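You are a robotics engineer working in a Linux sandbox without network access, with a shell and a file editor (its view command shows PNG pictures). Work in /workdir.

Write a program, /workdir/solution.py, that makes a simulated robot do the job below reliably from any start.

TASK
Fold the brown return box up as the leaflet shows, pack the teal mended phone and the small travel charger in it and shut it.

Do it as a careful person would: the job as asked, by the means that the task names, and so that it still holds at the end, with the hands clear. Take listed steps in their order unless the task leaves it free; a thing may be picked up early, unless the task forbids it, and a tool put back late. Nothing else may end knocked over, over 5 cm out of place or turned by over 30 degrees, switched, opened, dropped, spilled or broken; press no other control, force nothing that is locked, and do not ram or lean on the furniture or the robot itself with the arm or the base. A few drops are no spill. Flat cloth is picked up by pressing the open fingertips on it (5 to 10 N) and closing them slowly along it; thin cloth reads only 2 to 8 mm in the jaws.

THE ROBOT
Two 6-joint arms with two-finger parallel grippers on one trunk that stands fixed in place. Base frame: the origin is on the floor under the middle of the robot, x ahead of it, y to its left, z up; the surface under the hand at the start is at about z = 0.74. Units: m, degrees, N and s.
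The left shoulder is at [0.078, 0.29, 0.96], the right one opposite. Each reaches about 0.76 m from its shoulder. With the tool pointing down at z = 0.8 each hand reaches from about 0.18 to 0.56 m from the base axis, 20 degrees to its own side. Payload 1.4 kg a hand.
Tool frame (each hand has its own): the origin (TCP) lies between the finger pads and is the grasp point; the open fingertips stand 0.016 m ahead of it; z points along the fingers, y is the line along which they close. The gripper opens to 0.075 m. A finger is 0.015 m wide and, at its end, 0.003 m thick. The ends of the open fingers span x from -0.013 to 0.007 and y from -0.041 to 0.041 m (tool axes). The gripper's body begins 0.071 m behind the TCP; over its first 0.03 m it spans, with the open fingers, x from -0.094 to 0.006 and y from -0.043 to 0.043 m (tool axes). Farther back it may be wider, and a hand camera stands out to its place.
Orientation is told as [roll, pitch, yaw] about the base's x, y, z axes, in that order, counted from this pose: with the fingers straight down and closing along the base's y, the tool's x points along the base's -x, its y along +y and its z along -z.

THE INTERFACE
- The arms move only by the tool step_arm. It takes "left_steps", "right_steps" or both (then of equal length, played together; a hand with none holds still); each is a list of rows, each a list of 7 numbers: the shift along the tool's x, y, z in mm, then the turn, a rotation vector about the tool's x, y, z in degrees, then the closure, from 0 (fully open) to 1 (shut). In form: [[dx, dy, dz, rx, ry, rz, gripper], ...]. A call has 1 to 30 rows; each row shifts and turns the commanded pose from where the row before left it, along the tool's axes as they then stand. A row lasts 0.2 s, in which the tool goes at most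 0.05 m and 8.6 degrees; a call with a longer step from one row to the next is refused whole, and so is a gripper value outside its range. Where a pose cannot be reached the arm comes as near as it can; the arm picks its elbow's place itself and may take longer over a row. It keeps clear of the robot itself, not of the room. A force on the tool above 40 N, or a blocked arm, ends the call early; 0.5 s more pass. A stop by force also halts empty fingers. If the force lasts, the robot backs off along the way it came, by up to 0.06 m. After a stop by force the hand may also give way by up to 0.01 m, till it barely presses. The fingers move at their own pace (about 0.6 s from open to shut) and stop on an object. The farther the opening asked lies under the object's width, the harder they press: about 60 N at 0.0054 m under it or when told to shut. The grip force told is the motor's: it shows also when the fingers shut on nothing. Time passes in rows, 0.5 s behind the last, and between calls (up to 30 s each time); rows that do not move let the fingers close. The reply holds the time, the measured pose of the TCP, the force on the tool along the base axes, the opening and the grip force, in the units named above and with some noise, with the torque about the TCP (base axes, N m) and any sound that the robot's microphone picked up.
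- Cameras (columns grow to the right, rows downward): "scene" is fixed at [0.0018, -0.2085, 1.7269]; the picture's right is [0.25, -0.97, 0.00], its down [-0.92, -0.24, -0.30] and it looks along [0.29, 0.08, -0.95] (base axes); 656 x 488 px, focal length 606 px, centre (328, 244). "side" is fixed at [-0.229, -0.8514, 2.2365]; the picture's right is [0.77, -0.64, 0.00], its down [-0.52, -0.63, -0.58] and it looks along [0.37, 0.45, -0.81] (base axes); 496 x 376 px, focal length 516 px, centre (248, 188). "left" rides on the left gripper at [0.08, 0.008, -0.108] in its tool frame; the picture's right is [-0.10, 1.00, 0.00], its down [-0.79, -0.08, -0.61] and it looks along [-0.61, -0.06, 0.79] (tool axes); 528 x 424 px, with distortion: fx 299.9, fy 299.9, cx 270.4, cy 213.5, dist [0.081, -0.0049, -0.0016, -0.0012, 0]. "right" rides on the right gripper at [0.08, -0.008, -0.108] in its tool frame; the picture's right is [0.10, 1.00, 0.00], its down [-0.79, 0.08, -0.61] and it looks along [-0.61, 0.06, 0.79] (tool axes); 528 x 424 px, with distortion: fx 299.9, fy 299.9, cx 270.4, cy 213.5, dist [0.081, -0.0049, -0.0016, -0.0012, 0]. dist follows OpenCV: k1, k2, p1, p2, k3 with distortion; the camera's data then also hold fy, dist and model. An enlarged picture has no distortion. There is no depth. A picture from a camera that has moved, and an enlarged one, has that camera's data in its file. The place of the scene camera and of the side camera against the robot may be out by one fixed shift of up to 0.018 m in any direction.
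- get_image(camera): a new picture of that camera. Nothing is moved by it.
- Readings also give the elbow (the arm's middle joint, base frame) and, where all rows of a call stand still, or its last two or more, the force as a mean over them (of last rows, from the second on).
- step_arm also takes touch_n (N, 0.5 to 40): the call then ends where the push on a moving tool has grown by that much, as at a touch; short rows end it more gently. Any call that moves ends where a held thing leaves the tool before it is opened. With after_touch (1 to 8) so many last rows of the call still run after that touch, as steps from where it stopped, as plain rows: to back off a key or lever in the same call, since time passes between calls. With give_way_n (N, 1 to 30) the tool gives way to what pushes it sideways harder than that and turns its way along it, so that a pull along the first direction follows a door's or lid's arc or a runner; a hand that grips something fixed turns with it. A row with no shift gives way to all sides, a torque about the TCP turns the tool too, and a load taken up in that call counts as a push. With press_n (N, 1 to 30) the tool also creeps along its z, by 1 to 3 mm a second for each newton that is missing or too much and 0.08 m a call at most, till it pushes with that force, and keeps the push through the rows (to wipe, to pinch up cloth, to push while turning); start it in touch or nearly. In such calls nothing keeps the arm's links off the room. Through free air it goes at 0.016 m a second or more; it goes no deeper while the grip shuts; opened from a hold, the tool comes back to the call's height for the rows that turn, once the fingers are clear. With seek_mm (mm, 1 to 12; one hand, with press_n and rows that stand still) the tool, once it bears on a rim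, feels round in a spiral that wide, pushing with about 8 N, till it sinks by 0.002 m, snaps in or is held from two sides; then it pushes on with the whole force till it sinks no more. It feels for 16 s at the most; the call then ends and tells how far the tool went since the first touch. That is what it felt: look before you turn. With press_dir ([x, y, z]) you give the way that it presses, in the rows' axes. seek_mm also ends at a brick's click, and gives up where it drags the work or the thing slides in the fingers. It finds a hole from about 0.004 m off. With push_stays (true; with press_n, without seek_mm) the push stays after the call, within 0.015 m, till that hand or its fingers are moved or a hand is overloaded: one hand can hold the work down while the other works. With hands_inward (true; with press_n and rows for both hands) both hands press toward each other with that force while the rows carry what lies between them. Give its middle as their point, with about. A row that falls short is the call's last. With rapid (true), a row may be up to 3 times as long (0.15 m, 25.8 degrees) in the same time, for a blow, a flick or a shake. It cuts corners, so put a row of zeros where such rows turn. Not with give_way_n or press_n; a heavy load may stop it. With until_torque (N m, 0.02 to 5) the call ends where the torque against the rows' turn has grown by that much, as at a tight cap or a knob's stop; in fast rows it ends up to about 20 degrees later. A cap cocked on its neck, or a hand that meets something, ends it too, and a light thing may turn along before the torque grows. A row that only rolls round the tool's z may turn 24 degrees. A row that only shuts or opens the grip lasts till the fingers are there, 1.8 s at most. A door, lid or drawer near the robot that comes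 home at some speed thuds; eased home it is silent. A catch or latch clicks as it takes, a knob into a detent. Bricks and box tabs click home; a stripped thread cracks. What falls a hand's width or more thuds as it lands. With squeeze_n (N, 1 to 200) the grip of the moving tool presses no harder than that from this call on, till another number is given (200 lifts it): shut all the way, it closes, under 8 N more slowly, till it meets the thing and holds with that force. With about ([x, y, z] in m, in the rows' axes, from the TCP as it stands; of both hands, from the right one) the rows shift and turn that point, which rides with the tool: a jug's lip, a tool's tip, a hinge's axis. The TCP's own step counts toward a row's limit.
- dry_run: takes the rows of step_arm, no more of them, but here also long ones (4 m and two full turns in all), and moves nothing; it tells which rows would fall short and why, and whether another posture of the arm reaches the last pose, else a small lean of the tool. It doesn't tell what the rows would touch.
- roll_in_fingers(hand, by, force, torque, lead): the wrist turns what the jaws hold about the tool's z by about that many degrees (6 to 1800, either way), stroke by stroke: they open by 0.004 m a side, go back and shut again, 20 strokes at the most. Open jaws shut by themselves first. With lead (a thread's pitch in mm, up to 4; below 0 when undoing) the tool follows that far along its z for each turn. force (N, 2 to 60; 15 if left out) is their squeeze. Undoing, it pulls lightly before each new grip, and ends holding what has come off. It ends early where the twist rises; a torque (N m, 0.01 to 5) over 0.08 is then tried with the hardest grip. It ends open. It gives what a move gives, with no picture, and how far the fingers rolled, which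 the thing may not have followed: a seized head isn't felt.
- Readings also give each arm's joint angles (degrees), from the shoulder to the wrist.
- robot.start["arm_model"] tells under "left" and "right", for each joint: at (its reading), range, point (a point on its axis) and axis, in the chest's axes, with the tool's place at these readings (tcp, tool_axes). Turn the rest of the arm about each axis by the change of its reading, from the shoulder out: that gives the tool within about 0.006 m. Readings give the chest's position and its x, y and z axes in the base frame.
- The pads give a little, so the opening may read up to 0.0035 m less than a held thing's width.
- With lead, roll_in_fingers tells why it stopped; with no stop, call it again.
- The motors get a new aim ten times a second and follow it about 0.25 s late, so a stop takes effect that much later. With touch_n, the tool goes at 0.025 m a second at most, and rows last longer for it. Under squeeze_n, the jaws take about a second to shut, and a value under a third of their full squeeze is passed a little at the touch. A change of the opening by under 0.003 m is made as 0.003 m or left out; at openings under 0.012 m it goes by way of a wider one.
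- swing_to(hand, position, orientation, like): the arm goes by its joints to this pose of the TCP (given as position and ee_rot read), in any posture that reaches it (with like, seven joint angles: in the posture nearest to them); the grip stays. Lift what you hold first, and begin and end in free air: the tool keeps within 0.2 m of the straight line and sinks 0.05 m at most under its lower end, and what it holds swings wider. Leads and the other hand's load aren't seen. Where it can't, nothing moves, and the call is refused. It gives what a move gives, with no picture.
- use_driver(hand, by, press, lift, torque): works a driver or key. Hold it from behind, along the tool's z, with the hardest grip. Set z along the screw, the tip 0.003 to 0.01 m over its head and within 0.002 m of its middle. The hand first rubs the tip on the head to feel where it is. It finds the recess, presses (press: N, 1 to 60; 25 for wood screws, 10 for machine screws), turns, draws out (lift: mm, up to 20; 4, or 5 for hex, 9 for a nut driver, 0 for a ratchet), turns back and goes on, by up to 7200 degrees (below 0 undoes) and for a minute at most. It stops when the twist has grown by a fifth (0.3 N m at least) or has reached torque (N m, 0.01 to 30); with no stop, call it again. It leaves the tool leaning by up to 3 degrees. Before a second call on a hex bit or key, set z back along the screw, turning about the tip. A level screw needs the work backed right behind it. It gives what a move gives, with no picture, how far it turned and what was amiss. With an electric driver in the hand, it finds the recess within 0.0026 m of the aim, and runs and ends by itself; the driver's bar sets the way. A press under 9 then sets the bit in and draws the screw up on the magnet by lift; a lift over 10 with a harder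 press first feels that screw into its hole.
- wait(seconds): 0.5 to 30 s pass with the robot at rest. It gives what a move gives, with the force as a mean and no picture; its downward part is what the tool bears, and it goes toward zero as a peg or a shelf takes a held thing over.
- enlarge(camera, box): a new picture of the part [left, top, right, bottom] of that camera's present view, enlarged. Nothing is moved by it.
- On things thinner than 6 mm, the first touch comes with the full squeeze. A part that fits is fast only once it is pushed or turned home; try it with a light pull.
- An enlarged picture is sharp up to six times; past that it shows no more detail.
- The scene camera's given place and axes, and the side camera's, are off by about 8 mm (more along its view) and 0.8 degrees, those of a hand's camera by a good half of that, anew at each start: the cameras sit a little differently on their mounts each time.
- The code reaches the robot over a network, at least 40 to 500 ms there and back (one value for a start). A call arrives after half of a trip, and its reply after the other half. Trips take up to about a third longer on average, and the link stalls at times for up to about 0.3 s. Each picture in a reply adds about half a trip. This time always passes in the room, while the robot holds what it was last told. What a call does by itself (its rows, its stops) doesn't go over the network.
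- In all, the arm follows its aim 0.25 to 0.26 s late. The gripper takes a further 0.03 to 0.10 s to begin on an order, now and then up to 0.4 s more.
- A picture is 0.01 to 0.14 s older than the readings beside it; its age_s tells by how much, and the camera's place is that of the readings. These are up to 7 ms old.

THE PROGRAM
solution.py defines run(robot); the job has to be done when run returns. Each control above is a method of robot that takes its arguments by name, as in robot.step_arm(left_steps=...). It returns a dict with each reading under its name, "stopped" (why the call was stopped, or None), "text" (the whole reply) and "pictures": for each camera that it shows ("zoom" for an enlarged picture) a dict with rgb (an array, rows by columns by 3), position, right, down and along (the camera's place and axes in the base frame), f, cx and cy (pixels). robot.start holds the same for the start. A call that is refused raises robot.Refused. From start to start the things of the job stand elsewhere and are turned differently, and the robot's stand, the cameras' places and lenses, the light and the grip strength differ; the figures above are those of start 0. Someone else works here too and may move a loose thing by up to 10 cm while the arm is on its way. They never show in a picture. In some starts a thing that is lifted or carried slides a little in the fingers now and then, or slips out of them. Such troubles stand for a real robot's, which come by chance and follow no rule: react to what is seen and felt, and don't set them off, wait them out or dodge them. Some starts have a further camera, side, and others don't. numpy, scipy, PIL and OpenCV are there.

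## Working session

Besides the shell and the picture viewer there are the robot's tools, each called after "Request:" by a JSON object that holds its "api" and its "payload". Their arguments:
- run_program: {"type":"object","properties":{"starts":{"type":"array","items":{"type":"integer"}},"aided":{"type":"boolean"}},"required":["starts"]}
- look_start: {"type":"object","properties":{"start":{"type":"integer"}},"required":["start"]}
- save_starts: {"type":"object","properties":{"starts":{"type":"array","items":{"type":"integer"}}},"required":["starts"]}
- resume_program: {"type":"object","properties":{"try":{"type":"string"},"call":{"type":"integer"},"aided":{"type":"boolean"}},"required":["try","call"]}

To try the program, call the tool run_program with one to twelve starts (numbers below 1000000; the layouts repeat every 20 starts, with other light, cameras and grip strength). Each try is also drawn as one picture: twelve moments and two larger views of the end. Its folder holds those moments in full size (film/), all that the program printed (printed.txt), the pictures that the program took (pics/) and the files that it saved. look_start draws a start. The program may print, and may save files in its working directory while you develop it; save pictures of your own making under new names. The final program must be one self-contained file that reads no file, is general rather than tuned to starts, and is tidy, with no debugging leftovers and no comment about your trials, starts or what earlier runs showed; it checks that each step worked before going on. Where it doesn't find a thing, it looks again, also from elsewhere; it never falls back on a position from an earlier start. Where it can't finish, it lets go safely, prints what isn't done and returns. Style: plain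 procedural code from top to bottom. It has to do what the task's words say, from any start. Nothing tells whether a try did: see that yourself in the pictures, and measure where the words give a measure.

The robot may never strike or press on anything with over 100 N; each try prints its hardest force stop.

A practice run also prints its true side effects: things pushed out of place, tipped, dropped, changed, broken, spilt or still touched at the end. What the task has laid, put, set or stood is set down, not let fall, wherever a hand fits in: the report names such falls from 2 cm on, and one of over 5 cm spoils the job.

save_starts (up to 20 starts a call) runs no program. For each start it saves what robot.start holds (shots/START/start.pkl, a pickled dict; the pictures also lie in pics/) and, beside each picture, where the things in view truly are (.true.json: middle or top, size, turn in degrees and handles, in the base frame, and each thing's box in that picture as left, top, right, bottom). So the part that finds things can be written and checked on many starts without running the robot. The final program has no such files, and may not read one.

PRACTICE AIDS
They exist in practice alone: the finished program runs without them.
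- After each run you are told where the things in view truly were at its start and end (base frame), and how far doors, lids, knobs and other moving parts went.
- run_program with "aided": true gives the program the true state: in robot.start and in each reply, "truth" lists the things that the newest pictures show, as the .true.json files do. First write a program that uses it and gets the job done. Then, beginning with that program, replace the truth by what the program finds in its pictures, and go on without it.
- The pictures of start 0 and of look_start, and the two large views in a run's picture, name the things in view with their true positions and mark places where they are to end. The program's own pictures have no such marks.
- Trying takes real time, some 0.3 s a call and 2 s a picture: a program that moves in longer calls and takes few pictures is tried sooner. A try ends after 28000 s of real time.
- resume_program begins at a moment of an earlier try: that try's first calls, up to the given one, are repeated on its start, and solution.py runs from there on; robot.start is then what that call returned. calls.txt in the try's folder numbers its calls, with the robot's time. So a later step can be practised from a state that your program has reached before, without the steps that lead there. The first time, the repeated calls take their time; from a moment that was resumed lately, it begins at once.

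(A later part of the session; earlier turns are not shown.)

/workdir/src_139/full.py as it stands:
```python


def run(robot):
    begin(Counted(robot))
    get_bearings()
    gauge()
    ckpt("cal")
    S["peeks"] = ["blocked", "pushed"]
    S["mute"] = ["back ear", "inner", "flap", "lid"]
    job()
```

```bash
cd /workdir; cat src/f_fold.py
```

```text
# ---------------------------------------------------------------- the steps of the leaflet

def slide_path(start, end, about):
    """Box poses from one to the other, turning about a point of the box; the lid never sweeps across the board's middle."""
    turn = yaw_of(end) - yaw_of(start)
    a, b = carry(start, about), carry(end, about)
    n = int(max(abs(turn) / (4 * DEG), norm(b - a) / 0.008)) + 1
    return [frame(rz(yaw_of(start) + t * turn), a + t * (b - a)) @ frame(p=-np.asarray(about)) for t in np.linspace(0, 1, n + 1)]


def side_station(side):
    """Where the box lies along the board's left edge, with this side on the board and the other jutting over the edge."""
    inside = 0.045 if max(S["angles"][name + " side"] for name in SIDES) > 45 else 0.068
    return station(-90, 0.38, 0.06, inside) if side == "right" else station(90, 0.42, 0.1, inside)


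def drag_by_slot(goal):
    """Slide one fingertip over the card till it drops into a slot, and draw the flat blank along by it."""
    width = 0.05
    sweep = [(-0.051, 0.006), (-0.051, 0.003)] + [(v, 0.001) for v in (-0.051, -0.051)] + [(v, 0) for v in np.linspace(-0.052, -0.064, 9)]
    lead = frame(rz(np.clip(yaw_of(goal) - yaw_of(S["box"]), -7 * DEG, 7 * DEG)), (0, -0.0556, 0)) @ frame(p=(0, 0.0556, 0))
    way = slide_path(S["box"] @ frame(p=(0, -0.006, 0)), goal @ lead, (0, 0.04, 0))

    def plan(slot, camera, roll):
        R = tool((0, np.sin(roll), -np.cos(roll)), (camera, 0, 0))
        hold = frame(R, np.sign(roll) * np.array([0, np.cos(roll), np.sin(roll)]) * (width / 2 + 0.0012))
        return [S["box"] @ frame(p=(slot, v, z)) @ hold for v, z in sweep] + [B @ frame(p=(slot, -0.0556, -0.002)) @ hold for B in way]

    poses = best_of("left", (plan(slot, camera, roll * DEG) for roll in (8, -8, 15, -15, 22, -22) for slot in (0.045, -0.045) for camera in (1, -1)))
    come_to("left", poses[0], closure(width), within=0.001)
    pushes = [[(in_section(force), None)] for force in [(0, 0), (0, -1), (0, -2)] + [(-1.5, -2.5)] * 9]
    track("left", poses[1:len(sweep)], pushes, most=3)
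    peek("slot", "left")
    S["box"] = goal
    follow("left", poses[len(sweep):], [[(-UP * 3.5, None)]] * len(way), rest=2)
    unpin("left")
    withdraw("left")


def wall_holds():
    """Ways to hold the walls that stand by their faces, in the box's axes."""
    for side, s in SIDES.items():
        name = side + " side"
        if S["angles"][name] > 45:
            point = carry(placed(name, np.eye(4)), (s * 0.1035, -0.005, 0))
            for lean in {max(S["angles"][name], 72), max(S["angles"][name], 84)}:
                down = -(flat_crease(name) @ frame(ry(-lean * DEG)))[:3, 0]
                for camera, aside in ((1, 0), (-1, 0), (-1, 18), (1, 10 if S["angles"]["back"] > 20 else 18)):
                    yield frame(rx(-camera * aside * DEG) @ tool(down, (0, camera, 0)), point)
    if S["angles"]["inner"] > 75:
        for way in (0, 180):
            for aside in (0, 15, 30):
                yield frame(leaning(way, aside, way), (0, -0.0581, 0.02))


def slide_box(goal, width=0.032):
    """Take the box by a standing wall and slide it toward the goal, as far as one hold allows."""
    way = slide_path(S["box"], goal, (0, 0, 0))
    options = []
    for hand in HANDS:
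        for hold in wall_holds():
            poses = [drawn_back(way[0] @ hold, 0.035)] + [B @ hold for B in way]
            slacks = np.minimum.accumulate([slack(hand, T) for T in poses])
            count = (slacks > 5).sum()
            if count > 2:
                options.append((count, min(slacks[count - 1], 25), hand, poses[:count]))
    for _, _, hand, poses in sorted(options, key=lambda o: o[:2], reverse=True):
        if is_clear(hand, poses):
            break
    else:
        raise GiveUp("no hand can take hold of the box")
    come_to(hand, poses[0], closure(width), 0.15)
    go(hand, poses[1], pace=0.012, within=0.0015)
    set_grip(hand, 1.0, rows=5, squeeze_n=25)
    S["box"] = way[len(poses) - 2]
    follow(hand, [shifted(T, UP * 0.007) for T in poses[1:]] + line(shifted(poses[-1], UP * 0.007), poses[-1], 0.003), rest=2)
    set_grip(hand, closure(width - 0.005), rows=3, squeeze_n=200)
    go(hand, drawn_back(tip(hand), 0.04), pace=0.012)
    withdraw(hand)


def is_at(goal, within, turn):
    off = inv(goal) @ S["box"]
    return norm(off[:2, 3]) < within and abs(yaw_of(off)) < turn * DEG


def bring_box(goal, within=0.008, turn=4):
    until("move the box", lambda: is_at(goal, within, turn), lambda: slide_box(goal), 5)


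def station(yaw, x, beyond, inside):
    """A pose of the box on the board: its turn, the x that suits the arms best, the least that its middle must lie
    beyond the board's near edge, and how far it lies inside the left edge."""
    return shifted(S["edge"] @ frame(rz(yaw * DEG), (max(x, S["near"] + beyond) - 0.4, -inside, 0)), UP * CARD / 2)


def tip_up(point, R):
    """Press what juts over the board's edge down to the table, so that the blank's other end rises."""
    T = touching(R, point, -UP)
    come_to("left", shifted(T, UP * 0.005), 1.0)
    follow("left", [shifted(T, -UP * z) for z in (-0.002, 0, 0.002, 0.004, 0.006, 0.007)], [[(-UP * f, None)] for f in (0, 0, 1, 2, 3, 4)], rest=2)


def slip_under(name, R, radius):
    """With the panel's edge held up, bring the right hand's fingertips under it and set them on the board."""
    H = crease(name)
    way = [touching(R, carry(H, (r, 0, -CARD / 2 + z)), -UP) for r, z in ((radius + 0.03, 0.004), (radius, 0.003), (radius, -0.001))]
    come_to("right", way[0], 1.0)
    go("right", way[1], pace=0.006)
    follow("right", [way[2]] * 2, [[(-UP * f, None)] for f in (2, 4)], rest=1)


def raise_side(side):
    """Get the right hand under a side and turn it up and well past upright, since it springs back."""
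    name, far = side + " side", other(side) + " side"
    H = crease(name)
    out = heading(H[:3, 0])
    tip_up(carry(crease(far), (-0.009 if S["angles"][far] > 20 else 0.031, 0, CARD / 2)), leaning(out + 180, 5, out - 90))
    peek("tipped", "left")
    R = leaning(out, 50, out - 90)
    slip_under(name, R, 0.031)
    peek("under", "right")
    unpin("left")
    pin("left", carry(H, (-0.075, 0, CARD / 2)), leans_of("left", out + 180, (40, 30)), 22, H[:3, 0] * 3)
    peek("pinned", "left", "right")
    expect({}, (name,))
    fold_panel("right", name, shifted(H, -H[:3, 0] * 0.001), R, 0.0395, 143)
    unpin("left")
    for hand in HANDS:
        withdraw(hand)


def fold_ear(side, end):
    """Sweep an ear round into the box with one finger, and pinch it against its side with the other, since it springs back."""
    name, wall = f"{side} {end} ear", side + " side"
    peak = 168 if end == "back" else 152
    angles = np.r_[np.arange(min(S["angles"][name], 50) - 16, peak - 2, 6), peak, peak, peak]
    widths = np.interp(angles, (0, 70, 105, 150, 168), (0.014, 0.05, 0.05, 0.028, 0.0105))
    out, rear = crease(wall)[:3, 0], heading(S["box"][:3, 1])
    hinges = [crease(name, angles={wall: np.interp(a, (0, 40), (S["angles"][wall], 80))}) for a in angles]
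    normals = [(H @ frame(ry(-a * DEG)))[:3, 2] for H, a in zip(hinges, angles)]

    def plan(lean, turn):
        poses = []
        for H, angle, width in zip(hinges, angles, widths):
            R = rot(np.cross(UP, out) * np.interp(angle, (30, 100), (lean, min(lean, 8))) * DEG)
            R = R @ leaning(rear, 32 if end == "back" else 20, rear + turn)
            radius = np.interp(angle, (40, 100), (0.037, 0.033))
            (T,), _ = arc(H, R, [angle], radius, -np.sign(H[2, 1]) * 0.002, np.interp(angle, (120, 168), (0.012, 0)))
            poses.append(shifted(T, R[:, 1] * np.sign(R[:, 1] @ out) * (width / 2 + 0.0012)))
        return [shifted(poses[0], normals[0] * (-0.014, -0.014, 0))] + poses

    start, *poses = best_of("left", (plan(lean, turn) for lean in (18, 10, 2, -6) for turn in (0, 15)))
    come_to("left", start, closure(widths[0]), 0.075, 0.003)
    peek(name + " start", "left", "right")
    pushes = [[(n * np.interp(a, (-5, 15, 130, 165), (0, 2, 2, 0)), None)] for a, n in zip(angles, normals)]
    expect({name: 0.54 * peak}, (name,), (wall,))
    track("left", poses, pushes, most=3, grips=[closure(w) for w in widths], behind=0.01)
    peek(name + " peak", "left")
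    back = np.nonzero(angles > 0.54 * peak - 12)[0][-4::-1]
    follow("left", [poses[i] for i in back], grip=[closure(w) for w in widths[back]])
    go("left", above(tip("left"), 0.06), pace=0.01)


def open_ears():
    return [(side, end) for end, least in (("back", 82), ("front", 76)) for side in SIDES if S["angles"][f"{side} {end} ear"] < least]


def fold_ears():
    ears = open_ears()
    for end, v in (("back", -82), ("front", -125)):
        sides = [side for side in SIDES if (side, end) in ears]
        if sides:
            pin("right", spot(0, v, 1.4), leans_of("right", heading(-S["box"][:3, 1]), (48, 55)), 20)
            for side in sides:
                fold_ear(side, end)
            withdraw("left")
            unpin("right")
    withdraw("right")


def side_hold(name, angle, lean=35, along=0.027):
    """The left hand's pose when it holds a side at this angle, leaning toward the lid."""
    P = crease(name) @ frame(ry(-angle * DEG))
    back = S["box"][:3, 1]
    fingers = -P[:3, 0] * np.cos(lean * DEG) - back * np.sin(lean * DEG)
    return frame(tool(fingers, back), P[:3, 3] + P[:3, 0] * 0.019 + back * along)


def hold_upright(name, leans):
    """Take a side between the left hand's fingers and hold it upright."""
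    angles = np.linspace(max(S["angles"][name], 74), 91, 5)
    poses = best_of("left", ([drawn_back(side_hold(name, angles[0], lean), 0.04)] + [side_hold(name, a, lean) for a in angles] for lean in leans))
    come_to("left", poses[0], closure(0.03))
    go("left", poses[1], pace=0.012, within=0.0015)
    set_grip("left", 1.0, rows=5, squeeze_n=40)
    follow("left", poses[2:], rest=2)
    settle("left")
    S["held"] = poses[-1]


def let_go():
    """Take the load off the left hand, open it and draw it back."""
    ease_off("left", [tip("left")] * 3)
    set_grip("left", closure(0.026))
    go("left", drawn_back(tip("left"), 0.045), pace=0.012)


def on_inner_wall(front, top, inner, radius):
    """A point (v, z in mm) of the inner wall at these crease angles, and the normal of the wall's inner face."""
    angles = np.cumsum([front, top, inner]) * DEG
    point = np.array([-61.6, 0]) + np.array([39.1, 7, radius]) @ np.c_[-np.cos(angles), np.sin(angles)]
    return point, np.array([np.sin(angles[2]), np.cos(angles[2])])


def at_front(point, lean, offset=0.0, along=-30):
    """The right hand's pose, leaning outward, with the spot between its fingertips offset (mm) from this point."""
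    out = heading(-S["box"][:3, 1])
    R = rot(np.cross(UP, toward(out)) * lean * DEG) @ leaning(out - 90, S["aside"], out - 90)
    across = S["box"][:3, :3] @ (0, np.cos(lean * DEG), np.sin(lean * DEG))
    return frame(R, spot(along, *point) + across * offset / 1000)


def in_section(vector):
    return S["box"][:3, :3] @ (0, *vector)


def lift_by_side(pitch):
    """With the left hand on a side, tilt the box so that its front (pitch below 0) or its lid comes off the board."""
    pivot = frame(S["box"][:3, :3], spot(0, -150 * np.sign(pitch)))
    go("left", pivot @ frame(rx(pitch * DEG)) @ inv(pivot) @ S["held"], pace=0.005, within=0.002)


def bear_down(force=12):
    way = line(tip("left"), S["held"], 0.005)
    follow("left", way + way[-1:] * 4, [[(-UP * f, None)] for f in np.r_[np.zeros(len(way)), np.arange(1, 5) * force / 4]], rest=1)


def astride(keys, counts):
    """The right hand's way with its inner fingertip on the inner wall and the other outside the front wall.
    Each key holds the three crease angles, the tip's radius (mm), and the hand's lean and opening (mm)."""
    rows = np.vstack([keys[:1]] + [np.linspace(a, b, n + 1)[1:] for a, b, n in zip(keys, keys[1:], counts)])
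    poses, pushes = [], []
    for *state, radius, lean, width in rows:
        point, normal = on_inner_wall(*state, radius)
        poses.append(at_front(point - normal * 2.2, lean, -width / 2 - 1))
        pushes.append([(in_section(normal) * 2.4, at_front(point - normal * 2.2, lean)[:3, 3])])
    return poses, pushes, [closure(row[5] / 1000) for row in rows]


def raise_front():
    """Push the front wall up against the held side's edge, and bend its top in over the ears."""
    S["aside"] = 15
    while S["aside"] < 30 and joint_slack("right", at_front((-53, 20), 0)) < 18:
        S["aside"] += 7.5
    print("aside", S["aside"], end=" ")
    lift_by_side(-5)
    low = 2 + 5 * np.sin(S["aside"] * DEG)
    come_to("right", at_front((-170, low + 2), 52), 1.0)
    go("right", at_front((-130, low), 52), pace=0.006)
    peek("under", "right")
    bear_down()
    poses, pushes, grips = astride([(8, 0, 0, 22, 52, 0), (48, 5, 5, 20, 50, 0), (80, 6, 5, 19, 42, 44), (90, 6, 5, 19, 38, 44)], (9, 8, 3))
    track("right", poses, pushes, grips=grips, most=4)


def bend_top():
    S["box"] = shifted(S["box"], S["box"][:3, 1] * ((tip("left") - S["held"])[:3, 3] @ S["box"][:3, 1]))
    poses, pushes, _ = astride([(91, 6, 5, 19, 38, 44), (91, 16, 12, 19, 33, 44), (91, 58, 12, 19, 14, 44), (90, 72, 13, 19, 11, 44)], (3, 9, 3))
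    S["push"] = turn_by_force("right", poses, pushes, 3.5, 14)


def roll_front():
    """Press the wall's top down over the ears, and squeeze the inner wall against the outer one."""
    poses, pushes, _ = astride([(90, 72, 13, 19, 11, 44), (90, 84, 14, 20, 10, 44)], (3,))
    turn_by_force("right", poses, pushes, S["push"], 18)
    ease_off("left", [tip("left")] * 2)
    go("left", shifted(tip("left"), -S["box"][:3, 0] * 0.012), pace=0.01)
    go("left", drawn_back(tip("left"), 0.06))
    peek("capped", "right")
    ckpt("capped")
    slope_down()


def slope_down():
    poses, pushes, grips = astride([(90, 86, 14, 20, 10, 44), (90, 94, 14, 21, 6, 31)], (3,))
    follow("right", poses[1:], [[(unit(way) * S["push"], point)] for (way, point), in pushes[1:]], grips[1:])
    low = at_front((-49, 3 + 6 * np.sin(S["aside"] * DEG)), 0)
    for force in (3, 6, 10, 15):
        way = line(tip("right"), low, 0.003)
        follow("right", way, [[(-UP * f, None)] for f in np.linspace(S["push"], force, len(way) + 1)[1:]], rest=1)
        if tip("right")[2, 3] < low[2, 3] + 0.002:
            break
    peek("sloped", "right")
    ease_off("right", [frame(low[:3, :3], (*tip("right")[:2, 3], low[2, 3]))] * 2)
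    for force in (25, 35, 45, 60):
        set_grip("right", 1.0, rows=8, squeeze_n=force)
        peek(f"squeeze {force} {S['right']['width'] * 1000:.1f}", "right")
        if S["right"]["width"] < 0.0105:
            break
        set_grip("right", closure(S["right"]["width"] + 0.004), squeeze_n=force)
    else:
        raise GiveUp("the inner wall does not go down")
    set_grip("right", closure(0.013), rows=4, squeeze_n=15)
    set_grip("right", 1.0, rows=6, squeeze_n=15)
    peek("squeezed", "right")


def press_tabs_home():
    """While the right hand keeps the double wall shut, the left presses on its top till the tabs click into the slots."""
    held = tip("right")
    along = unit(np.cross(held[:3, 1], UP))
    along *= np.sign(along @ S["box"][:3, 0])
    middle = held[:3, 3] + along * ((S["box"][:3, 3] - held[:3, 3]) @ along)
    inward = np.cross(UP, along)
    for off in (0.0, -0.0025, 0.0025):
        ridge = np.r_[(middle + along * 0.056 + inward * off)[:2], BOARD_Z + 0.0415]
        T = touching(leaning(heading(along) + 75, 48, heading(along) + 180), ridge, -UP)
        go("left", above(shifted(tip("left"), inward * 0.02), 0.085))
        travel("left", above(shifted(T, inward * 0.07), 0.085), grip=1.0)
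        go("left", shifted(T, UP * 0.007), pace=0.015, within=0.0015)
        follow("left", line(tip("left"), T, 0.003) + [T] * 3, [[(-UP * f, None)] for f in np.linspace(0, 8, len(line(tip("left"), T, 0.003)) + 3)], rest=1)
        for hand, force in (("left", 16), ("left", 24), ("right", 7), ("left", 29), ("right", 13), ("left", 33), ("right", 18)):
            if tip("left")[2, 3] < T[2, 3] - 0.013 or S["clicks"] >= 2:
                break
            follow(hand, [T if hand == "left" else held] * 2, [[(-UP * force, None)]] * 2, rest=1)
            peek(f"press {hand} {force}", "left", "right")
        ease_off("right", [held] * 2)
        unpin("left", inward * 0.075 + UP * 0.04)
        if S["clicks"] >= 2:
            return


def push_side(name, along=0.044):
    """Push a side upright from outside with the left hand's shut fingers."""
    H = crease(name)
    back = heading(S["box"][:3, 1])
    sense = np.sign(H[:3, 1] @ S["box"][:3, 1])
    angles = np.r_[np.arange(50, 93, 6), 92, 92]
    poses = best_of("left", (arc(H, leaning(back, lean, camera), angles, 0.029, sense * along, 0.012)[0]
                             for lean in (44, 36) for camera in (back, back + 20, back + 45)))
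    aside = S["box"][:3, 1] * 0.03
    go("left", above(shifted(tip("left"), aside), 0.075))
    travel("left", above(shifted(poses[0], aside), 0.075), grip=1.0)
    go("left", above(poses[0], 0.05), poses[0], pace=0.02, within=0.003)
    track("left", poses, [[(-H[:3, 0] * np.interp(a, (65, 80, 92), (0, 1.5, 1.5)), None)] for a in angles], most=2)


def fold_front():
    S["clicks"] = 0
    expect({}, ("front", "top", "inner"), *((f"{side} {part}",) for side in SIDES for part in ("side", "front ear")))
    hold_upright("right side", (35, 30))
    raise_front()
    ckpt("upright")
    finish_front()


def finish_front():
    bend_top()
    peek("raised", "right")
    let_go()
    push_side("left side")
    peek("pushed", "right")
    ckpt("pushed")
    roll_front()
    ckpt("squeezed")
    press_tabs_home()
    locked = {"front": 90, "top": 89, "inner": 91, "left side": 89, "right side": 89, "left front ear": 90, "right front ear": 90}
    S["angles"].update(locked)
    if S["clicks"]:
        S["caught"], S["touched"] = set(locked), []
    withdraw("left")
    release_front()
```

```bash
cd /workdir; cat src/g_lid.py src/h_things.py src/i_run.py src/x.py src/full.py
```

```text
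def tray_lifted(angle):
    """The move that turns the tray up about the back crease."""
    return crease("back") @ frame(ry(angle * DEG)) @ inv(crease("back"))


def take_front(height, lift=0):
    """Take the finished front wall between the right hand's fingers, in a way that lets them lift it by this angle."""
    holds = (S["box"] @ frame(leaning(180, aside, 180), (along, -0.0581, height)) for along in (0, 0.03, -0.03) for aside in (15, 25, 35, 0))
    hold, _ = best_of("right", ([hold, tray_lifted(lift) @ hold] for hold in holds), 10)
    come_to("right", hold, closure(0.026))
    set_grip("right", 1.0, rows=5, squeeze_n=30)
    return hold


def release_front():
    ease_off("right", [tip("right")] * 2)
    set_grip("right", closure(0.022), squeeze_n=200)
    withdraw("right")


def raise_back():
    """Break the back crease by lifting the tray while the back wall is pinned, then swing that wall upright with the lid on it."""
    hold = take_front(0.02, 12)
    H = crease("back")
    out = heading(H[:3, 0])
    expect({"back": 38}, ("back", "lid"))
    pin("left", spot(22, 75, 1.4), leans_of("left", out, (50, 45)), 22)
    lifts = [tray_lifted(angle) @ hold for angle in np.linspace(0, 25, 12)]
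    track("right", lifts, [[(UP * min(i, 2), None)] for i in range(len(lifts))], most=4)
    peek("broken", "left", "right")
    ease_off("right", lifts[::-1])
    unpin("left")
    follow("right", lifts[:1] * 3, [[(-UP * 4, None)]] * 3)
    peek("unpinned", "left", "right")
    angles, radii = np.r_[np.arange(2, 105, 3), 104], np.r_[np.linspace(0.172, 0.14, 20), [0.14] * 16]
    start, *poses = best_of("left", ([touching(R, carry(H, (0.205, 0, 0.001)), -UP)] + arc(H, R, angles, radii)[0]
                                     for R in leans_of("left", out, (52, 45))))
    come_to("left", start, 1.0)
    go("left", poses[0], pace=0.008)
    follow("left", poses[1:], rest=2)
    peek("back up", "left", "right")
    follow("left", poses[:11:-1])
    go("left", drawn_back(tip("left"), 0.06))
    release_front()
    withdraw("left")


def crease_flat(name, folder, along, turns, peak):
    """Rock the box onto its lid, so that a wing or the flap comes down on one hand's fingertips, and fold that flat."""
    pinner, sense = other(folder), -SIDES[folder]
    H = crease(name, angles={**S["angles"], "back": 0, "lid": 0})
    along *= np.sign(H[:3, 1] @ S["box"][:3, 1])
    out = heading(H[:3, 0])

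    def plan(R):
        under = touching(R, carry(H, (0.011, along, -CARD / 2)), -UP)
        return [shifted(drawn_back(under, 0.03), H[:3, 0] * 0.01), under] + panel_way(H, R, 0.0315, peak, 22, along)[0]

    start, under, *_ = best_of(folder, (plan(leaning(out + off, 50, out + off + sense * camera)) for off in turns for camera in (95, 80, 65)), 3)
    come_to(folder, start, 1.0, 0.14, 0.004)
    go(folder, under, pace=0.012, within=0.0015)

    def rocking(R):
        panels = [crease("back") @ frame(ry(-angle * DEG)) for angle in np.linspace(S["angles"]["back"] + 14, 0, 16)]
        return [touching(R, carry(P, (0.102 if name == "flap" else 0.114, 0, CARD / 2)), -P[:3, 2]) for P in panels]

    rock = best_of(pinner, map(rocking, leans_of(pinner, out + 180, (31, 36))), 3)
    come_to(pinner, rock[0], 1.0, 0.14)
    forces = np.r_[np.zeros(len(rock) - 3), np.linspace(1, 20, 8)]
    try:
        follow(pinner, rock + rock[-1:] * 5, [[(-UP * f + H[:3, 0] * min(f, 2), None)] for f in forces], rest=2)
        peek("rocked", folder, pinner)
        slid = H[:3, 0] * 0.002 if name == "flap" else -H[:3, 0] * 0.001 - UP * 0.003
        expect({}, ("back", "lid"), (name,))
        fold_panel(folder, name, shifted(H, slid), under[:3, :3], 0.0315, peak, along)
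        unpin(pinner)
        follow(pinner, rock[-5::-1])
        for hand in (pinner, folder):
            withdraw(hand)
    finally:
        clear_hands()
        rock_back()


def rock_back():
    """The box may stay on its lid: nudge the tray's front down. A box that lies level is not touched."""
    hinge = S["box"] @ frame(p=(0, 0.0616, 0))
    way = [carry(hinge @ frame(rx(-tilt * DEG)), (0, -0.126, 0.016)) for tilt in np.linspace(58, 24, 9)]
    way += [way[-1] - S["box"][:3, 1] * out for out in (0.008, 0.016, 0.024, 0.032)]
    hand = "right" if S["box"][1, 3] < 0.05 or abs(yaw_of(S["box"])) < 45 * DEG else "left"
    home = heading(ARM_FOOT[hand] - way[-1])
    poses = best_of(hand, ([frame(leaning(home, tilt, home), point) for point in way] for tilt in (0, 10, 20, 30)))
    come_to(hand, poses[0], 1.0, 0.16, 0.004)
    peek("rock1", hand)
    follow(hand, poses[1:], rest=1)
    peek("rock2", hand)
    withdraw(hand)


def on_corner(back, lid, lean, width, depth):
    """The left hand's pose astride the lid's front corner, with its rear fingertip this far down the lid's outer face."""
    P = placed("lid", angles={"back": back, "lid": lid})
    rear = heading(S["box"][:3, 1])
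    R = leaning(rear, lean, rear + 90) @ ry(-np.interp(lean, (-30, 50), (22, 10)) * DEG)
    return frame(R, carry(P, (0.01, 0.215 - depth, -CARD / 2 - 0.0005)) - R[:, 1] * np.sign(R[:, 1] @ S["box"][:3, 1]) * width / 2)


def lid_way(keys, counts):
    """Each key holds the back wall's and the lid's crease angles, the hand's lean, its opening and depth (mm), and its push."""
    rows = np.vstack([keys[:1]] + [np.linspace(a, b, n + 1)[1:] for a, b, n in zip(keys, keys[1:], counts)])
    return ([on_corner(*row[:3], *row[3:5] / 1000) for row in rows], [[(in_section(row[5:]), None)] for row in rows],
            [closure(row[3] / 1000) for row in rows])


def lid_station():
    return station(-6 - yaw_of(S["edge"]) / DEG, 0.35, 0.05, np.clip(S["edge"][1, 3] - 0.11, 0.07, 0.215))


def shut_lid():
    """Swing the lid over with the left hand astride its corner; the front finger bends the flap in behind the front wall."""
    take_front(0.026)
    poses, pushes, grips = lid_way([(30, 3, 52, 50, 14, 0, 0), (42, 5, 52, 50, 14, 0, 0), (70, 8, 52, 46, 14, -1.3, 0.5),
                                    (86, 10, 50, 40, 18, -2, -1), (89, 17, 42, 35, 22, -1.5, -3)], (3, 7, 5, 4))
    come_to("left", drawn_back(poses[0], 0.03), closure(0.05), 0.16)
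    expect({"back": 88, "lid": 92, "flap": 86}, ("back", "lid"))
    track("left", poses, pushes, grips=grips, most=3)
    release_front()
    poses, pushes, grips = lid_way([(89, 17, 42, 35, 22, -1.5, -3), (89, 40, 0, 35, 22, -1, -2.5), (89, 58, -19, 22, 22, 0, -2.5),
                                    (88, 80, -38, 22, 22, 0.5, -2.5), (88, 84, -25, 32, 22, 0, -3), (88, 87, -5, 32, 22, 0, -5),
                                    (90, 90, 10, 32, 22, -1, -8), (90, 90, 10, 32, 22, -1, -14)], (9, 6, 6, 3, 3, 3, 3))
    track("left", poses[1:], pushes[1:], grips=grips[1:], most=3)
    T = tip("left")
    ease_off("left", [shifted(T, UP * z) for z in (0.001, 0.001, 0.002, 0.003)])
    go("left", shifted(T, UP * 0.03), pace=0.006)
    peek("let go", "left")
    withdraw("left")


# ---------------------------------------------------------------- the phone and the charger

SIZES = {"phone": np.array([0.112, 0.046, 0.017]), "charger": np.array([0.045, 0.032, 0.023])}     # the charger without its prongs
BERTHS = {"phone": 0.0225, "charger": -0.025}       # where each lies in the box, toward the lid from its middle
BITES = {"phone": 0.004, "charger": 0.012}           # how high above their undersides the fingertips take them


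def blobs(name, picture):
    """Patches on the table that look like the thing, as (misfit, pose on the board)."""
    rgb = np.log(cv2.GaussianBlur(picture["rgb"].astype(np.float32), (0, 0), 0.7) + 6)
    image = rgb[..., 1] - rgb[..., 0] if name == "phone" else rgb.min(2)
    image[picture["hidden"]] = np.nan
    size = SIZES[name]
    xs, ys = np.arange(0.1, 0.8, 0.001), np.arange(-0.55, 0.5, 0.001)
    view = from_above(picture, image, xs, ys, BOARD_Z + 0.7 * size[2])
    if not np.isfinite(view).any():
        return
    if name == "phone":
        levels, tidying = np.nanpercentile(view, 80) + np.array([0.035, 0.06, 0.1, 0.17, 0.3]), cv2.MORPH_CLOSE
    else:
        levels, tidying = np.arange(3.9, 5.5, 0.12), cv2.MORPH_OPEN
    for level in levels:
        mask = cv2.morphologyEx(np.uint8(view > level), tidying, np.ones((9, 9), np.uint8))
        for contour in cv2.findContours(mask, cv2.RETR_LIST, cv2.CHAIN_APPROX_SIMPLE)[0]:
            (column, row), sides, angle = cv2.minAreaRect(contour)
            off = np.abs(np.sort(sides)[::-1] - size[:2] * 1000 - 2)
            filled = cv2.contourArea(cv2.convexHull(contour) if name == "phone" else contour) / (sides[0] * sides[1] + 1)
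            if off.max() < 16 and filled > 0.75 and cv2.contourArea(contour, True) < 0:
                yaw = (90 - angle if sides[0] > sides[1] else -angle) * DEG
                pose = frame(rz(yaw), (xs[0] + row / 1000, ys[0] + column / 1000, BOARD_Z))
                ring = sample(view, cv2.boxPoints(((column, row), (sides[0] + 18, sides[1] + 18), angle))[None])
                core = sample(view, cv2.boxPoints(((column, row), (sides[0] - 14, sides[1] - 14), angle))[None])
                contrast = np.nanmin(core) - np.nanmax(ring) if name == "charger" and np.isfinite(ring).any() else 1
                yield off.sum() / 20 + 3 * (1 - filled) - min(contrast, 1), pose


def find_thing(name, picture):
    found = sorted(blobs(name, picture), key=lambda pair: pair[0])
    if name == "charger" and "phone" in S:
        found = [pair for pair in found if (np.abs(inv(S["phone"]) @ pair[1])[:2, 3] > SIZES["phone"][:2] / 2).any()]
    S["dbg"] = found
    if found and found[0][0] < 0.45:
        pose = found[0][1]
        return shifted(pose, UP * CARD * (np.abs(inv(S["box"]) @ pose)[:2, 3] < (0.08, 0.06)).all())


def locate(name):
    """Look for a thing with the scene camera, and from above with the right hand where that fails."""
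    for x, y in ((0.42, -0.17), (0.38, 0.1)):
        pose = find_thing(name, look_closely(corners((-260, 260), (-240, 240), (0,)) + (x, y, BOARD_Z)))
        if pose is not None:
            return pose
    for x, y in ((0.32, -0.25), (0.48, -0.25), (0.46, -0.05), (0.32, 0.0)):
        travel("right", viewpoint("right", np.array([x, y, BOARD_Z]), leaning(180, 10, 180), 0.34), grip=0.0)
        pose = find_thing(name, look("right"))
        if pose is not None:
            return pose
    raise GiveUp(f"the {name} is not to be seen")


def berth(name):
    return S["box"] @ frame(p=(0, BERTHS[name], CARD / 2))


def is_packed(name):
    off = inv(berth(name)) @ S[name]
    return (np.abs(off[:2, 3]) < (0.013, 0.007)).all() and abs(off[1, 0]) < np.sin(12 * DEG)


def carrying_plans(name):
    """Ways to take a thing across its width and set it in its berth: over it, on it, before the box, over the berth, in it."""
    for tilt in (0, 12, -10, 24, 33):
        for ends in ((0, 0), (180, 0), (0, 180), (180, 180)):
            hold = frame(leaning(0, tilt, 0), (0, 0, BITES[name] + 0.005 * abs(np.sin(tilt * DEG))))
            take, put = (T @ frame(rz(end * DEG)) @ hold for T, end in zip((S[name], berth(name)), ends))
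            before = shifted(put, S["box"][:3, 1] * (-0.075 - SIZES[name][1] / 2 - BERTHS[name]))
            yield [shifted(take, UP * 0.075), take, shifted(before, UP * 0.028), shifted(put, UP * 0.047), put]


def fetching_plans(name):
    """Askew holds on a thing that lies too near or too far: over it, on it, and drawn toward the middle of the arm's reach."""
    pull = unit(np.r_[(0.41, -0.2) - S[name][:2, 3], 0]) * 0.06
    for twist, roll, tilt, end in itertools.product((0, 18, -18), (0, 11, -11), (0, 15, -12, 30, -22, 42), (0, 180)):
        height = max(BITES[name], 0.002 + 0.033 * abs(np.sin(roll * DEG))) + 0.005 * abs(np.sin(tilt * DEG))
        hold = S[name] @ frame(rz((end + twist) * DEG) @ rx(roll * DEG) @ leaning(0, tilt, 0), (0, 0, height))
        yield [shifted(hold, UP * 0.06), hold, shifted(hold, pull)]


def take(name, plans):
    """Close in on a thing, watching it through the hand camera, and grip it; returns the rest of the way."""
    width = SIZES[name][1]
    for height in (0.06, 0.03) * 3:
        plan = best_of("right", plans(name), 8)
        over = shifted(plan[1], UP * height)
        if height > 0.05:
            come_to("right", over, 0.0, 0.1, 0.004)
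        else:
            travel("right", over)
        last, picture = S[name], look("right")
        keep(f"{S['robot'].n}_{name}", picture)
        S[name] = find_thing(name, picture)
        if S[name] is None:
            raise GiveUp(f"the {name} is gone")
        if norm((S[name] - last)[:3, 3]) > 0.004: print(name, height, (S[name] - last)[:3, 3] * 1000, round(S["dbg"][0][0], 2))
        if height < 0.05 and norm((S[name] - last)[:2, 3]) < 0.01:
            break
    plan = best_of("right", plans(name), 8)
    travel("right", shifted(plan[1], UP * 0.025), grip=closure(width + 0.02))
    go("right", plan[1], pace=0.01, within=0.002)
    set_grip("right", 1.0, rows=6, squeeze_n=35)
    if not 0.6 * width < S["right"]["width"] < width + (0.004 if plans is carrying_plans else 0.012):
        set_grip("right", 0.0, squeeze_n=200)
        raise GiveUp(f"the {name} is not in the fingers")
    return plan[2:]


def set_down(T):
    follow("right", [shifted(T, UP * z) for z in (0.003, 0.001, 0, 0)], [[(-UP * f, None)] for f in (0, 1, 2, 2)], rest=2)
    peek("down", "right")
    set_grip("right", closure(S["right"]["width"] + 0.006), squeeze_n=200)
    go("right", drawn_back(tip("right"), 0.05), pace=0.01)
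    withdraw("right")


def pack(name):
    S[name] = locate(name)
    for _ in range(3):
        if first_clear("right", carrying_plans(name), 8, 2) is None:
            end, = take(name, fetching_plans)
            go("right", shifted(tip("right"), UP * 0.005), shifted(end, UP * 0.005), pace=0.012)
            set_down(end)
            S[name] = locate(name)
        else:
            break
    before, over, put = take(name, carrying_plans)
    go("right", shifted(tip("right"), UP * 0.03), pace=0.012)
    travel("right", before)
    go("right", frame(before[:3, :3], (*before[:2, 3], over[2, 3])), pace=0.012, within=0.0015)
    peek("held", "right")
    go("right", over, pace=0.012, within=0.0015)
    go("right", shifted(put, UP * 0.005), pace=0.01, within=0.0015)
    set_down(put)


# ---------------------------------------------------------------- the job

def bent(name, least):
    return lambda: S["angles"][name] >= least


def first_side():
    side = "right" if yaw_of(S["box"]) < 0 else "left"
    goal = side_station(side)
    until("lay the blank by the board's edge", lambda: is_by_edge(goal), lambda: drag_by_slot(goal), 4)
    raise_side(side)


def is_by_edge(goal):
    off = inv(goal) @ S["box"]
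    return abs(off[0, 3]) < 0.018 and abs(off[1, 3]) < 0.03 and abs(yaw_of(off)) < 10 * DEG


def second_side():
    side = min(SIDES, key=lambda side: S["angles"][side + " side"])
    bring_box(side_station(side))
    raise_side(side)


def front_station():
    return station(0, 0.385, 0.05, max(0.072, S["edge"][1, 3] - 0.17))


def ears():
    bring_box(front_station(), 0.02, 8)
    fold_ears()


def front():
    bring_box(front_station(), 0.015, 5)
    fold_front()


def back():
    bring_box(station(0, 0.345, 0.045, max(0.175, S["edge"][1, 3] - 0.14)), 0.015, 6)
    raise_back()


def flap():
    bring_box(station(0, 0.345, 0.045, max(0.18, S["edge"][1, 3] - 0.14)), 0.02, 10)
    crease_flat("flap", "left", 0, (0, -12, -24), 142)


def wing(side):
    bring_box(station(90 - yaw_of(S["edge"]) / DEG, 0.48, 0.195, np.clip(S["edge"][1, 3] - 0.14, 0.13, 0.17)), 0.014, 5)
    crease_flat(side + " wing", other(side), 0.006, (0, -4 * SIDES[side]), 168)


def packing(name):
    bring_box(lid_station(), 0.02, 8)
    pack(name)
    S[name] = locate(name)


def lid():
    bring_box(lid_station(), 0.02, 8)
    shut_lid()


STEPS = [
    ("first", lambda: max(S["angles"]["left side"], S["angles"]["right side"]) > 52, first_side),
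    ("second", lambda: min(S["angles"]["left side"], S["angles"]["right side"]) > 52, second_side),
    ("ears", lambda: not open_ears(), ears),
    ("front", bent("front", 84), front),
    ("back", bent("back", 25), back),
    ("flap", bent("flap", 48), flap),
    ("left wing", bent("left wing", 78), lambda: wing("left")),
    ("right wing", bent("right wing", 78), lambda: wing("right")),
    ("phone", lambda: "phone" in S and is_packed("phone"), lambda: packing("phone")),
    ("charger", lambda: "charger" in S and is_packed("charger"), lambda: packing("charger")),
    ("lid", bent("lid", 80), lid)]


def job(first=None, last=None, tries=3):
    names = [s[0] for s in STEPS]
    try:
        for what, done, step in STEPS[names.index(first) if first else 0:names.index(last) + 1 if last else None]:
            until(what, done, step, tries if what != "front" else 1)
            ckpt(what.replace(" ", "_"))
    except Unfinished as trouble:
        print("NOT DONE:", trouble)


def run(robot):
    at = auto(robot)
    S["edge"], S["near"] = find_board(S["scene"])
    S["peeks"] = ["blocked", "peak"]
    S["mute"] = ["inner", "top"]
    S["trace"] = "polar"
    job("first", "first", 1)


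def run(robot):
    begin(Counted(robot))
    get_bearings()
    gauge()
    ckpt("cal")
    S["peeks"] = ["blocked"]
    S["mute"] = ["back ear", "inner"]
    job()
```

```bash
cd /workdir; cat src/dev.py src/e_cal.py src/c_box.py; diff src_139/d_move.py src/d_move.py
```

```text
# ---------------------------------------------------------------- development only
import pickle, time, os
np.set_printoptions(suppress=True, precision=1, linewidth=200)


class Counted:
    def __init__(self, robot, n=0):
        self.robot, self.n, self.start, self.Refused, self.last = robot, n, robot.start, robot.Refused, robot.start

    def __getattr__(self, name):
        def call(**kw):
            self.n += 1
            self.last = getattr(self.robot, name)(**kw)
            if S.get("forces") and name == "step_arm":
                h = S["forces"]
                print(self.n, np.array(self.last[h + "_wrist_force"]), np.array(self.last[h + "_torque"]) * 100, np.array(self.last[h + "_position"]) * 1000)
            for l in self.last["text"].splitlines():
                if "heard" in l: print(">>", self.n, l[7:30], end=" ")
            return self.last
        return call


def ckpt(name):
    pickle.dump(({k: v for k, v in S.items() if k != "robot"}, S["robot"].n), open(f"ck_{name}.pkl", "wb"))
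    open("ck.txt", "a").write(f"{name} {S['robot'].n}\n")


def restore(robot, path):
    state, n = pickle.load(open(path, "rb"))
    S.clear(); S.update(state); S["robot"] = Counted(robot, n)
    if "near" not in S: S["near"] = 0.25


def auto(robot):
    import glob
    for d in sorted(glob.glob("/workdir/runs/*_start*"), reverse=True)[:400]:
        if not os.path.exists(d + "/ck.txt") or not os.path.exists(d + "/calls.txt"): continue
        times = {l.split()[0]: float(l.split()[1]) for l in open(d + "/calls.txt") if l[0].isdigit()}
        for name, n in [l.split() for l in open(d + "/ck.txt")][::-1]:
            if abs(times.get(n, -9) - robot.start["time_s"]) < 0.2:
                state, m = pickle.load(open(f"{d}/ck_{name}.pkl", "rb"))
                if m == int(n) and all(norm(np.subtract(state["reply"][h + "_position"], robot.start[h + "_position"])) < 0.008 for h in HANDS):
                    restore(robot, f"{d}/ck_{name}.pkl")
                    return name
    raise RuntimeError("no checkpoint")


def truth():
    return {t["name"].replace("brown return box", "").strip() or "box": t for t in S["robot"].last.get("truth", [])}


def tell(label="", *hands):
    t = truth()
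    s = label
    for k, v in t.items():
        pass
    for h in hands:
        s += f" {h[0]}{np.int32(np.round(inbox_(tip(h)[:3, 3])))} w{S[h]['width'] * 1000:.0f} F{np.int32(np.round(S['reply'][h + '_wrist_force']))}"
    if "box" in t: s += " " + box_off(t)
    s += " | " + ", ".join(f"{abbr(short(k))} {v['now']:.0f}" for k, v in sorted(t.items()) if "now" in v and abs(v["now"]) > 2.9 and not any(w in k for w in S.get("mute", ["back ear"])))
    snd = {k: v for k, v in S["reply"].items() if "sound" in k or "hear" in k}
    print(s, snd or "")


def keep(name, picture):
    pickle.dump((picture, truth(), {k: S[k] for k in ("box", "angles", "gauge") if k in S}), open(f"p_{name}.pkl", "wb"))
    cv2.imwrite(f"p_{name}.png", picture["rgb"][..., ::-1])


def snap(name, r=0.15, c=None):
    c = S["box"][:3, 3] if c is None else c
    keep(name, look_closely(c + corners((-r * 700, r * 700), (-r * 700, r * 700), (0, 40))))


def short(k):
    return {"front wall": "front", "wall top": "top", "inner wall": "inner", "back wall": "back", "lid flap": "flap"}.get(k, k.replace("lid wing", "wing"))


def cheat(name="seen"):
    """Follow the box by the truth (aided runs only)."""
    p = look_closely(spot(0, 30) + corners((-190, 190), (-190, 190), (0, 40)))
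    t = truth()
    if "box" in t:
        T = lying(*t["box"]["centre"][:2], t["box"]["yaw"] * DEG)
        if "gauge" not in S: S["gauge"] = S["box"] @ inv(T)
        S["box"] = S["gauge"] @ T
    for k, v in t.items():
        if "now" in v: S["angles"][short(k)] = v["now"]
    if name:
        keep(f"{S['robot'].n:04d}_" + name.replace(" ", "_"), p); tell(f"{S['robot'].n} {name}:")


def peek(label, *hands):
    if not any(w in label for w in S.get("peeks", [])): return
    p = look(hands[0])
    t = truth()
    keep(f"{S['robot'].n}_" + label.replace(" ", "_"), p)
    tell(label, *hands)




def inbox_(p):
    return carry(inv(S["box"]), p) * 1000


def trace(hand, T):
    p = look(S["trace"] if S["trace"] in HANDS else hand)
    keep(f"{S['robot'].n}_tr", p)
    t = truth()
    print(f"w{S[hand]['width'] * 1000:.0f}", inbox_(tip(hand)[:3, 3]), inbox_(tip(hand)[:3, 3]) - inbox_(T[:3, 3]), "F", inbox_(np.array(S["reply"][hand + "_wrist_force"]) / 1000 + S["box"][:3, 3]),
          box_off(t), ", ".join(f"{short(k).replace('left ', 'L').replace('right ', 'R')} {v['now']:.0f}" for k, v in t.items() if "now" in v and abs(v["now"]) > 2.9 and any(w in k for w in S.get("watch", [""]))))


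def model_force(hand):
    q = S[hand]["q"]; T = true_tip(hand, q)
    J = np.array([np.r_[(true_tip(hand, q + e * 1e-5) - T)[:3, 3], rotvec(true_tip(hand, q + e * 1e-5)[:3, :3] @ T[:3, :3].T)] for e in np.eye(6)]) / 1e-5
    return inbox_(np.linalg.solve(J, STIFFNESS * (S[hand]["aim"] - q))[:3] / 1000 + S["box"][:3, 3])


def extra():
    return [l for l in S["reply"]["text"].splitlines() if not l.startswith(("left", "right", "chest", "time"))]


def abbr(k):
    return k.replace("left ", "L").replace("right ", "R").replace(" ear", "E").replace("front", "fr").replace("back", "bk")


def report(pictures, state, match, seen):
    t = truth()
    n = S["robot"].n
    line = f"{n} {str(S.get('what'))[:6]}" + f" m{match * 100:.0f}/{seen * 100:.0f}" * int(match < 0.96 or seen < 0.75) + f" {state['x']:.0f},{state['y']:.0f},{state['yaw']:.0f}"
    if "box" in t and "gauge" in S:
        T = S["gauge"] @ lying(*t["box"]["centre"][:2], t["box"]["yaw"] * DEG)
        e = np.array([state['x'] - T[0, 3] * 1000, state['y'] - T[1, 3] * 1000, wrap(state['yaw'] * DEG - yaw_of(T)) / DEG])
        if np.abs(e).max() > 1.6: line += f" ERR {e}"
        if t["box"]["tilt"]: line += f" TILT {t['box']['tilt']}"
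    now = {short(k): v["now"] for k, v in t.items() if "now" in v}
    old = S.get("before", state)
    for k in CREASES:
        off = k in now and abs(now[k] - state[k]) > (7 if k not in S["caught"] else 12)
        if off or abs(state[k] - old[k]) > 6 and k not in S["caught"]:
            line += f" {abbr(k)} {state[k]:.0f}" + (f"({now[k]:.0f}{'!' * off})" if k in now else "")
    print(line)
    for i, p in enumerate(pictures):
        name = f"{n:04d}_{i}_" + re.sub(r"\W", "_", str(S.get("what")))[:12]
        p = {k: v for k, v in p.items() if k not in ("card", "flutes", "unsure")}
        pickle.dump((p, t, dict({k: S[k] for k in ("box", "angles", "gauge", "touched", "caught", "before") if k in S}, state=state)), open(f"p_{name}.pkl", "wb"))
        cv2.imwrite(f"p_{name}.png", p["rgb"][..., ::-1])


def gauge():
    look_at_blank()
    t = truth()
    if "box" in t: S["gauge"] = S["box"] @ inv(lying(*t["box"]["centre"][:2], t["box"]["yaw"] * DEG))


def box_off(t):
    if "box" not in t or "gauge" not in S: return ""
    D = inv(S["box"]) @ S["gauge"] @ lying(*t["box"]["centre"][:2], t["box"]["yaw"] * DEG)
    return f"box{D[0, 3] * 1000:+.0f}{D[1, 3] * 1000:+.0f}{yaw_of(D) / DEG:+.0f}t{t['box']['tilt']}"


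def polar(hand, H, label):
    if not S.get("trace"):
        return print(label, end=" ")
    keep(f"{S['robot'].n}_tr", look(hand))
    t = {short(k): v for k, v in truth().items()}
    name = S["touched"][-1][0]
    q = S[hand]["q"]; T = true_tip(hand, q)
    J = np.array([np.r_[(true_tip(hand, q + e * 1e-5) - T)[:3, 3], rotvec(true_tip(hand, q + e * 1e-5)[:3, :3] @ T[:3, :3].T)] for e in np.eye(6)]) / 1e-5
    rest = (S[hand]["aim"] - q - S[hand]["load"]) / friction(hand, q)
    if name in t:
        a = t[name]["now"] * DEG
        c = carry(inv(H), carry(S["gauge"], t[name]["centre"])) * 1000
        half = 19.7 if "side" in name else 15.8
        p = carry(inv(H), tip(hand)[:3, 3]) * 1000
        root = c - half * np.array([np.cos(a), 0, np.sin(a)])
        label += f" true {a / DEG:.0f} r{(p - root) @ (np.cos(a), 0, np.sin(a)):.0f} n{(p - root) @ (-np.sin(a), 0, np.cos(a)):.0f} root {root[0]:.0f},{root[2]:.0f}"
    print(label)


def where():
    import traceback
    return "/".join(f"{f.name[:9]}:{f.lineno}" if i == 0 else f.name[:9] for i, f in enumerate(
        [f for f in traceback.extract_stack()[::-1] if f.name not in ("where", "log", "send", "follow", "go", "settle", "<lambda>", "travel", "come_to")][:2]))


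def log(aims, was):
    with open("log.pkl", "ab") as f:
        for h in aims:
            pickle.dump((S["robot"].n, h, where(), np.array(aims[h]), was[h], S[h]["q"], S[h]["load"], S[h].get("goal"), S[h]["fix"], S["reply"][h + "_wrist_force"]), f)


# ---------------------------------------------------------------- getting one's bearings

# Views of the blank for a hand camera: the hand's pitch, roll and turn (degrees), and the distance.
SURVEY = [(5, 0, 0, .36), (0, 0, 60, .3), (25, 25, 50, .26), (30, 0, 0, .2), (25, -25, -50, .26), (0, 0, -60, .28), (0, 0, 0, .22)]


def look_at_blank():
    return look_closely(carry(S["box"], np.c_[OUTLINE * 1.1, 0 * OUTLINE[:, 0]]))


def find_blank():
    for _ in range(3):
        S["scene"] = look("scene")
        _, S["box"] = search_blank(S["scene"])
        S["spells"].append(S["box"])
        if use_view(look_at_blank()):
            return calibrate()
        S["spells"].pop()
    raise Unfinished("the flat box is not to be seen")


def blank_has_stayed():
    fit = fit_blank(look_at_blank(), S["box"])
    if fit is None:
        return False
    moved = inv(S["scene_views"][-1]["seen"]) @ fit[0]
    shift = S["scene_views"][-1]["pose"][:3, :3] @ (fit[0] - S["scene_views"][-1]["seen"])[:3, 3]
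    sight = unit(S["box"][:3, 3] - S["scene"]["pose"][:3, 3])
    return norm(np.cross(shift, sight)) < 0.002 and abs(yaw_of(moved)) < 1 * DEG


def survey(hand):
    middle = carry(S["box"], (0, 0.02, 0))
    way = np.arctan2(*(middle - ARM_FOOT[hand])[1::-1])
    for i, (pitch, roll, turn, distance) in enumerate(SURVEY):
        turns = (rz(way) @ ry(-(pitch + more) * DEG) @ rx(roll * DEG) @ POINT_DOWN @ rz(turn * DEG) for more in range(0, 40, 5))
        T = next((T for T in (viewpoint(hand, middle, R, distance) for R in turns) if slack(hand, T) > 3), None)
        if T is not None:
            a, b = S[hand]["aim"], joints_for(hand, T)
            send({hand: list(np.linspace(a, b, int(np.abs(b - a).max() / (6 * DEG)) + 2)[1:]) + [b] * 2})
            if use_view(look(hand)) and len(S[hand]["views"]) == 1:
                calibrate()
    go(hand, shifted(tip(hand), UP * 0.08), park(hand))


def get_bearings():
    """Find the blank and the board's edge, and calibrate both arms on views of the blank."""
    S.update(spells=[], scene_views=[], errors=np.zeros(42), angles=dict.fromkeys(CREASES, 0.0), touched=[], caught=set())
    for hand in HANDS:
        swing(hand, park(hand))
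    find_blank()
    for hand in HANDS:
        for _ in range(3):
            S[hand]["views"] = []
            survey(hand)
            if blank_has_stayed() and len(S[hand]["views"]) > 3:
                break
            print("   again", hand, len(S[hand]["views"]))
            S[hand]["views"] = []
            find_blank()
        else:
            raise Unfinished(f"the {hand} hand's camera does not show the box")
    r = calibrate()
    S["calibrated"] = True
    S["edge"], S["near"] = find_board(S["scene"])
    if S["edge"] is None:
        S["edge"], S["near"] = find_board(look_closely(corners((250, 750), (-100, 400), (1000 * BOARD_Z,))))
    if S["edge"] is None:
        raise Unfinished("the board's edge is not to be seen")
    print("cal", round(np.sqrt((r ** 2).mean()), 2), round(np.abs(r).max(), 1), [(len(S[h]["views"]), len(S[h]["apexes"])) for h in HANDS], "edge", S["edge"][1, 3].round(3), round(yaw_of(S["edge"]) / DEG), S["near"].__round__(3))


# ---------------------------------------------------------------- the folding box

# Each panel's parent, the middle of its crease (mm) and the way in which it lies from there.
CREASES = {"front": ("base", (0, -61.6), (0, -1)), "top": ("front", (0, -100.7), (0, -1)), "inner": ("top", (0, -107.7), (0, -1)),
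           "back": ("base", (0, 61.6), (0, 1)), "lid": ("back", (0, 100.5), (0, 1)), "flap": ("lid", (0, 213.6), (0, 1))}
SIDES = {"left": -1, "right": 1}
for side, s in SIDES.items():
    CREASES[side + " side"] = ("base", (s * 81.5, 0), (s, 0))
    CREASES[side + " front ear"] = (side + " side", (s * 101.9, -58.1), (0, -1))
    CREASES[side + " back ear"] = (side + " side", (s * 101.9, 58.1), (0, 1))
    CREASES[side + " wing"] = ("lid", (s * 77, 160), (s, 0))


def other(side):
    return "left" if side == "right" else "right"


def flat_crease(name):
    _, middle, way = CREASES[name]
    return frame(rz(np.arctan2(way[1], way[0])), (middle[0] / 1000, middle[1] / 1000, 0))


def placed(name, box=None, angles=None):
    """The move that takes a panel from the flat blank's axes to where it is in the room."""
    box, angles = S["box"] if box is None else box, S["angles"] if angles is None else angles
    if name == "base":
        return box
    return crease(name, box, angles) @ frame(ry(-angles[name] * DEG)) @ inv(flat_crease(name))


def crease(name, box=None, angles=None):
    """A crease's frame: x where its panel would lie unfolded, y along it, z toward the inside of the box."""
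    return placed(CREASES[name][0], box, angles) @ flat_crease(name)


def spot(u, v, z=0.0):
    return carry(S["box"], np.array([u, v, z]) / 1000)


def heading(v):
    return np.arctan2(v[1], v[0]) / DEG
29c29
<     if max(short_rows(text), default=0) > 6 and not S.get("quiet"): print("   ", re.findall(r"fall short.*", text)[0][:230])
---
>     if max(short_rows(text), default=0) > 6 and not S.get("quiet"): print("[" + re.findall(r"fall short.*?: (.*?);", text)[0][-14:] + "]", end=" ")
86c86
< def unpin(hand):
---
> def unpin(hand, away=UP * 0.02):
89c89
<     go(hand, shifted(T, UP * 0.02), pace=0.01)
---
>     go(hand, shifted(T, away), pace=0.01)
100c100
<             print("force", round(force, 1))
---
>             print("f", round(force, 1), end=" ")
128c128
<         pushes.append([(H[:3, :3] @ ry(-(angle + 18) * DEG) @ UP * force, None)])
---
>         pushes.append([(H[:3, :3] @ ry(-(angle + 12) * DEG) @ UP * force, None)])
151c151
<     print("righting", round(norm(rotvec(R.T @ poses[-1][:3, :3])) / DEG))
---
>     print("r", righting, end=" ")
153c153
<     track(hand, poses, pushes, most=6)
---
>     track(hand, poses, pushes, piece=2, most=6, behind=0.0055)
171,172c171,172
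<                   lambda hand: set_grip(hand, closure(S[hand]["width"] + 0.014 * (S[hand]["width"] > 0.001)), squeeze_n=200),
<                   lambda hand: go(hand, drawn_back(tip(hand), 0.04), pace=0.01),
---
>                   lambda hand: set_grip(hand, closure(max(S[hand]["width"] + 0.014, 0.055) * (S[hand]["width"] > 0.001)), squeeze_n=200),
>                   lambda hand: go(hand, drawn_back(tip(hand), 0.075), pace=0.012),
218c218
<         if margin < 100 and match > 0.9 and (seen > 0.7 or helpers):
---
>         if margin < 100 and match > 0.87 and (seen > 0.7 or helpers):
```

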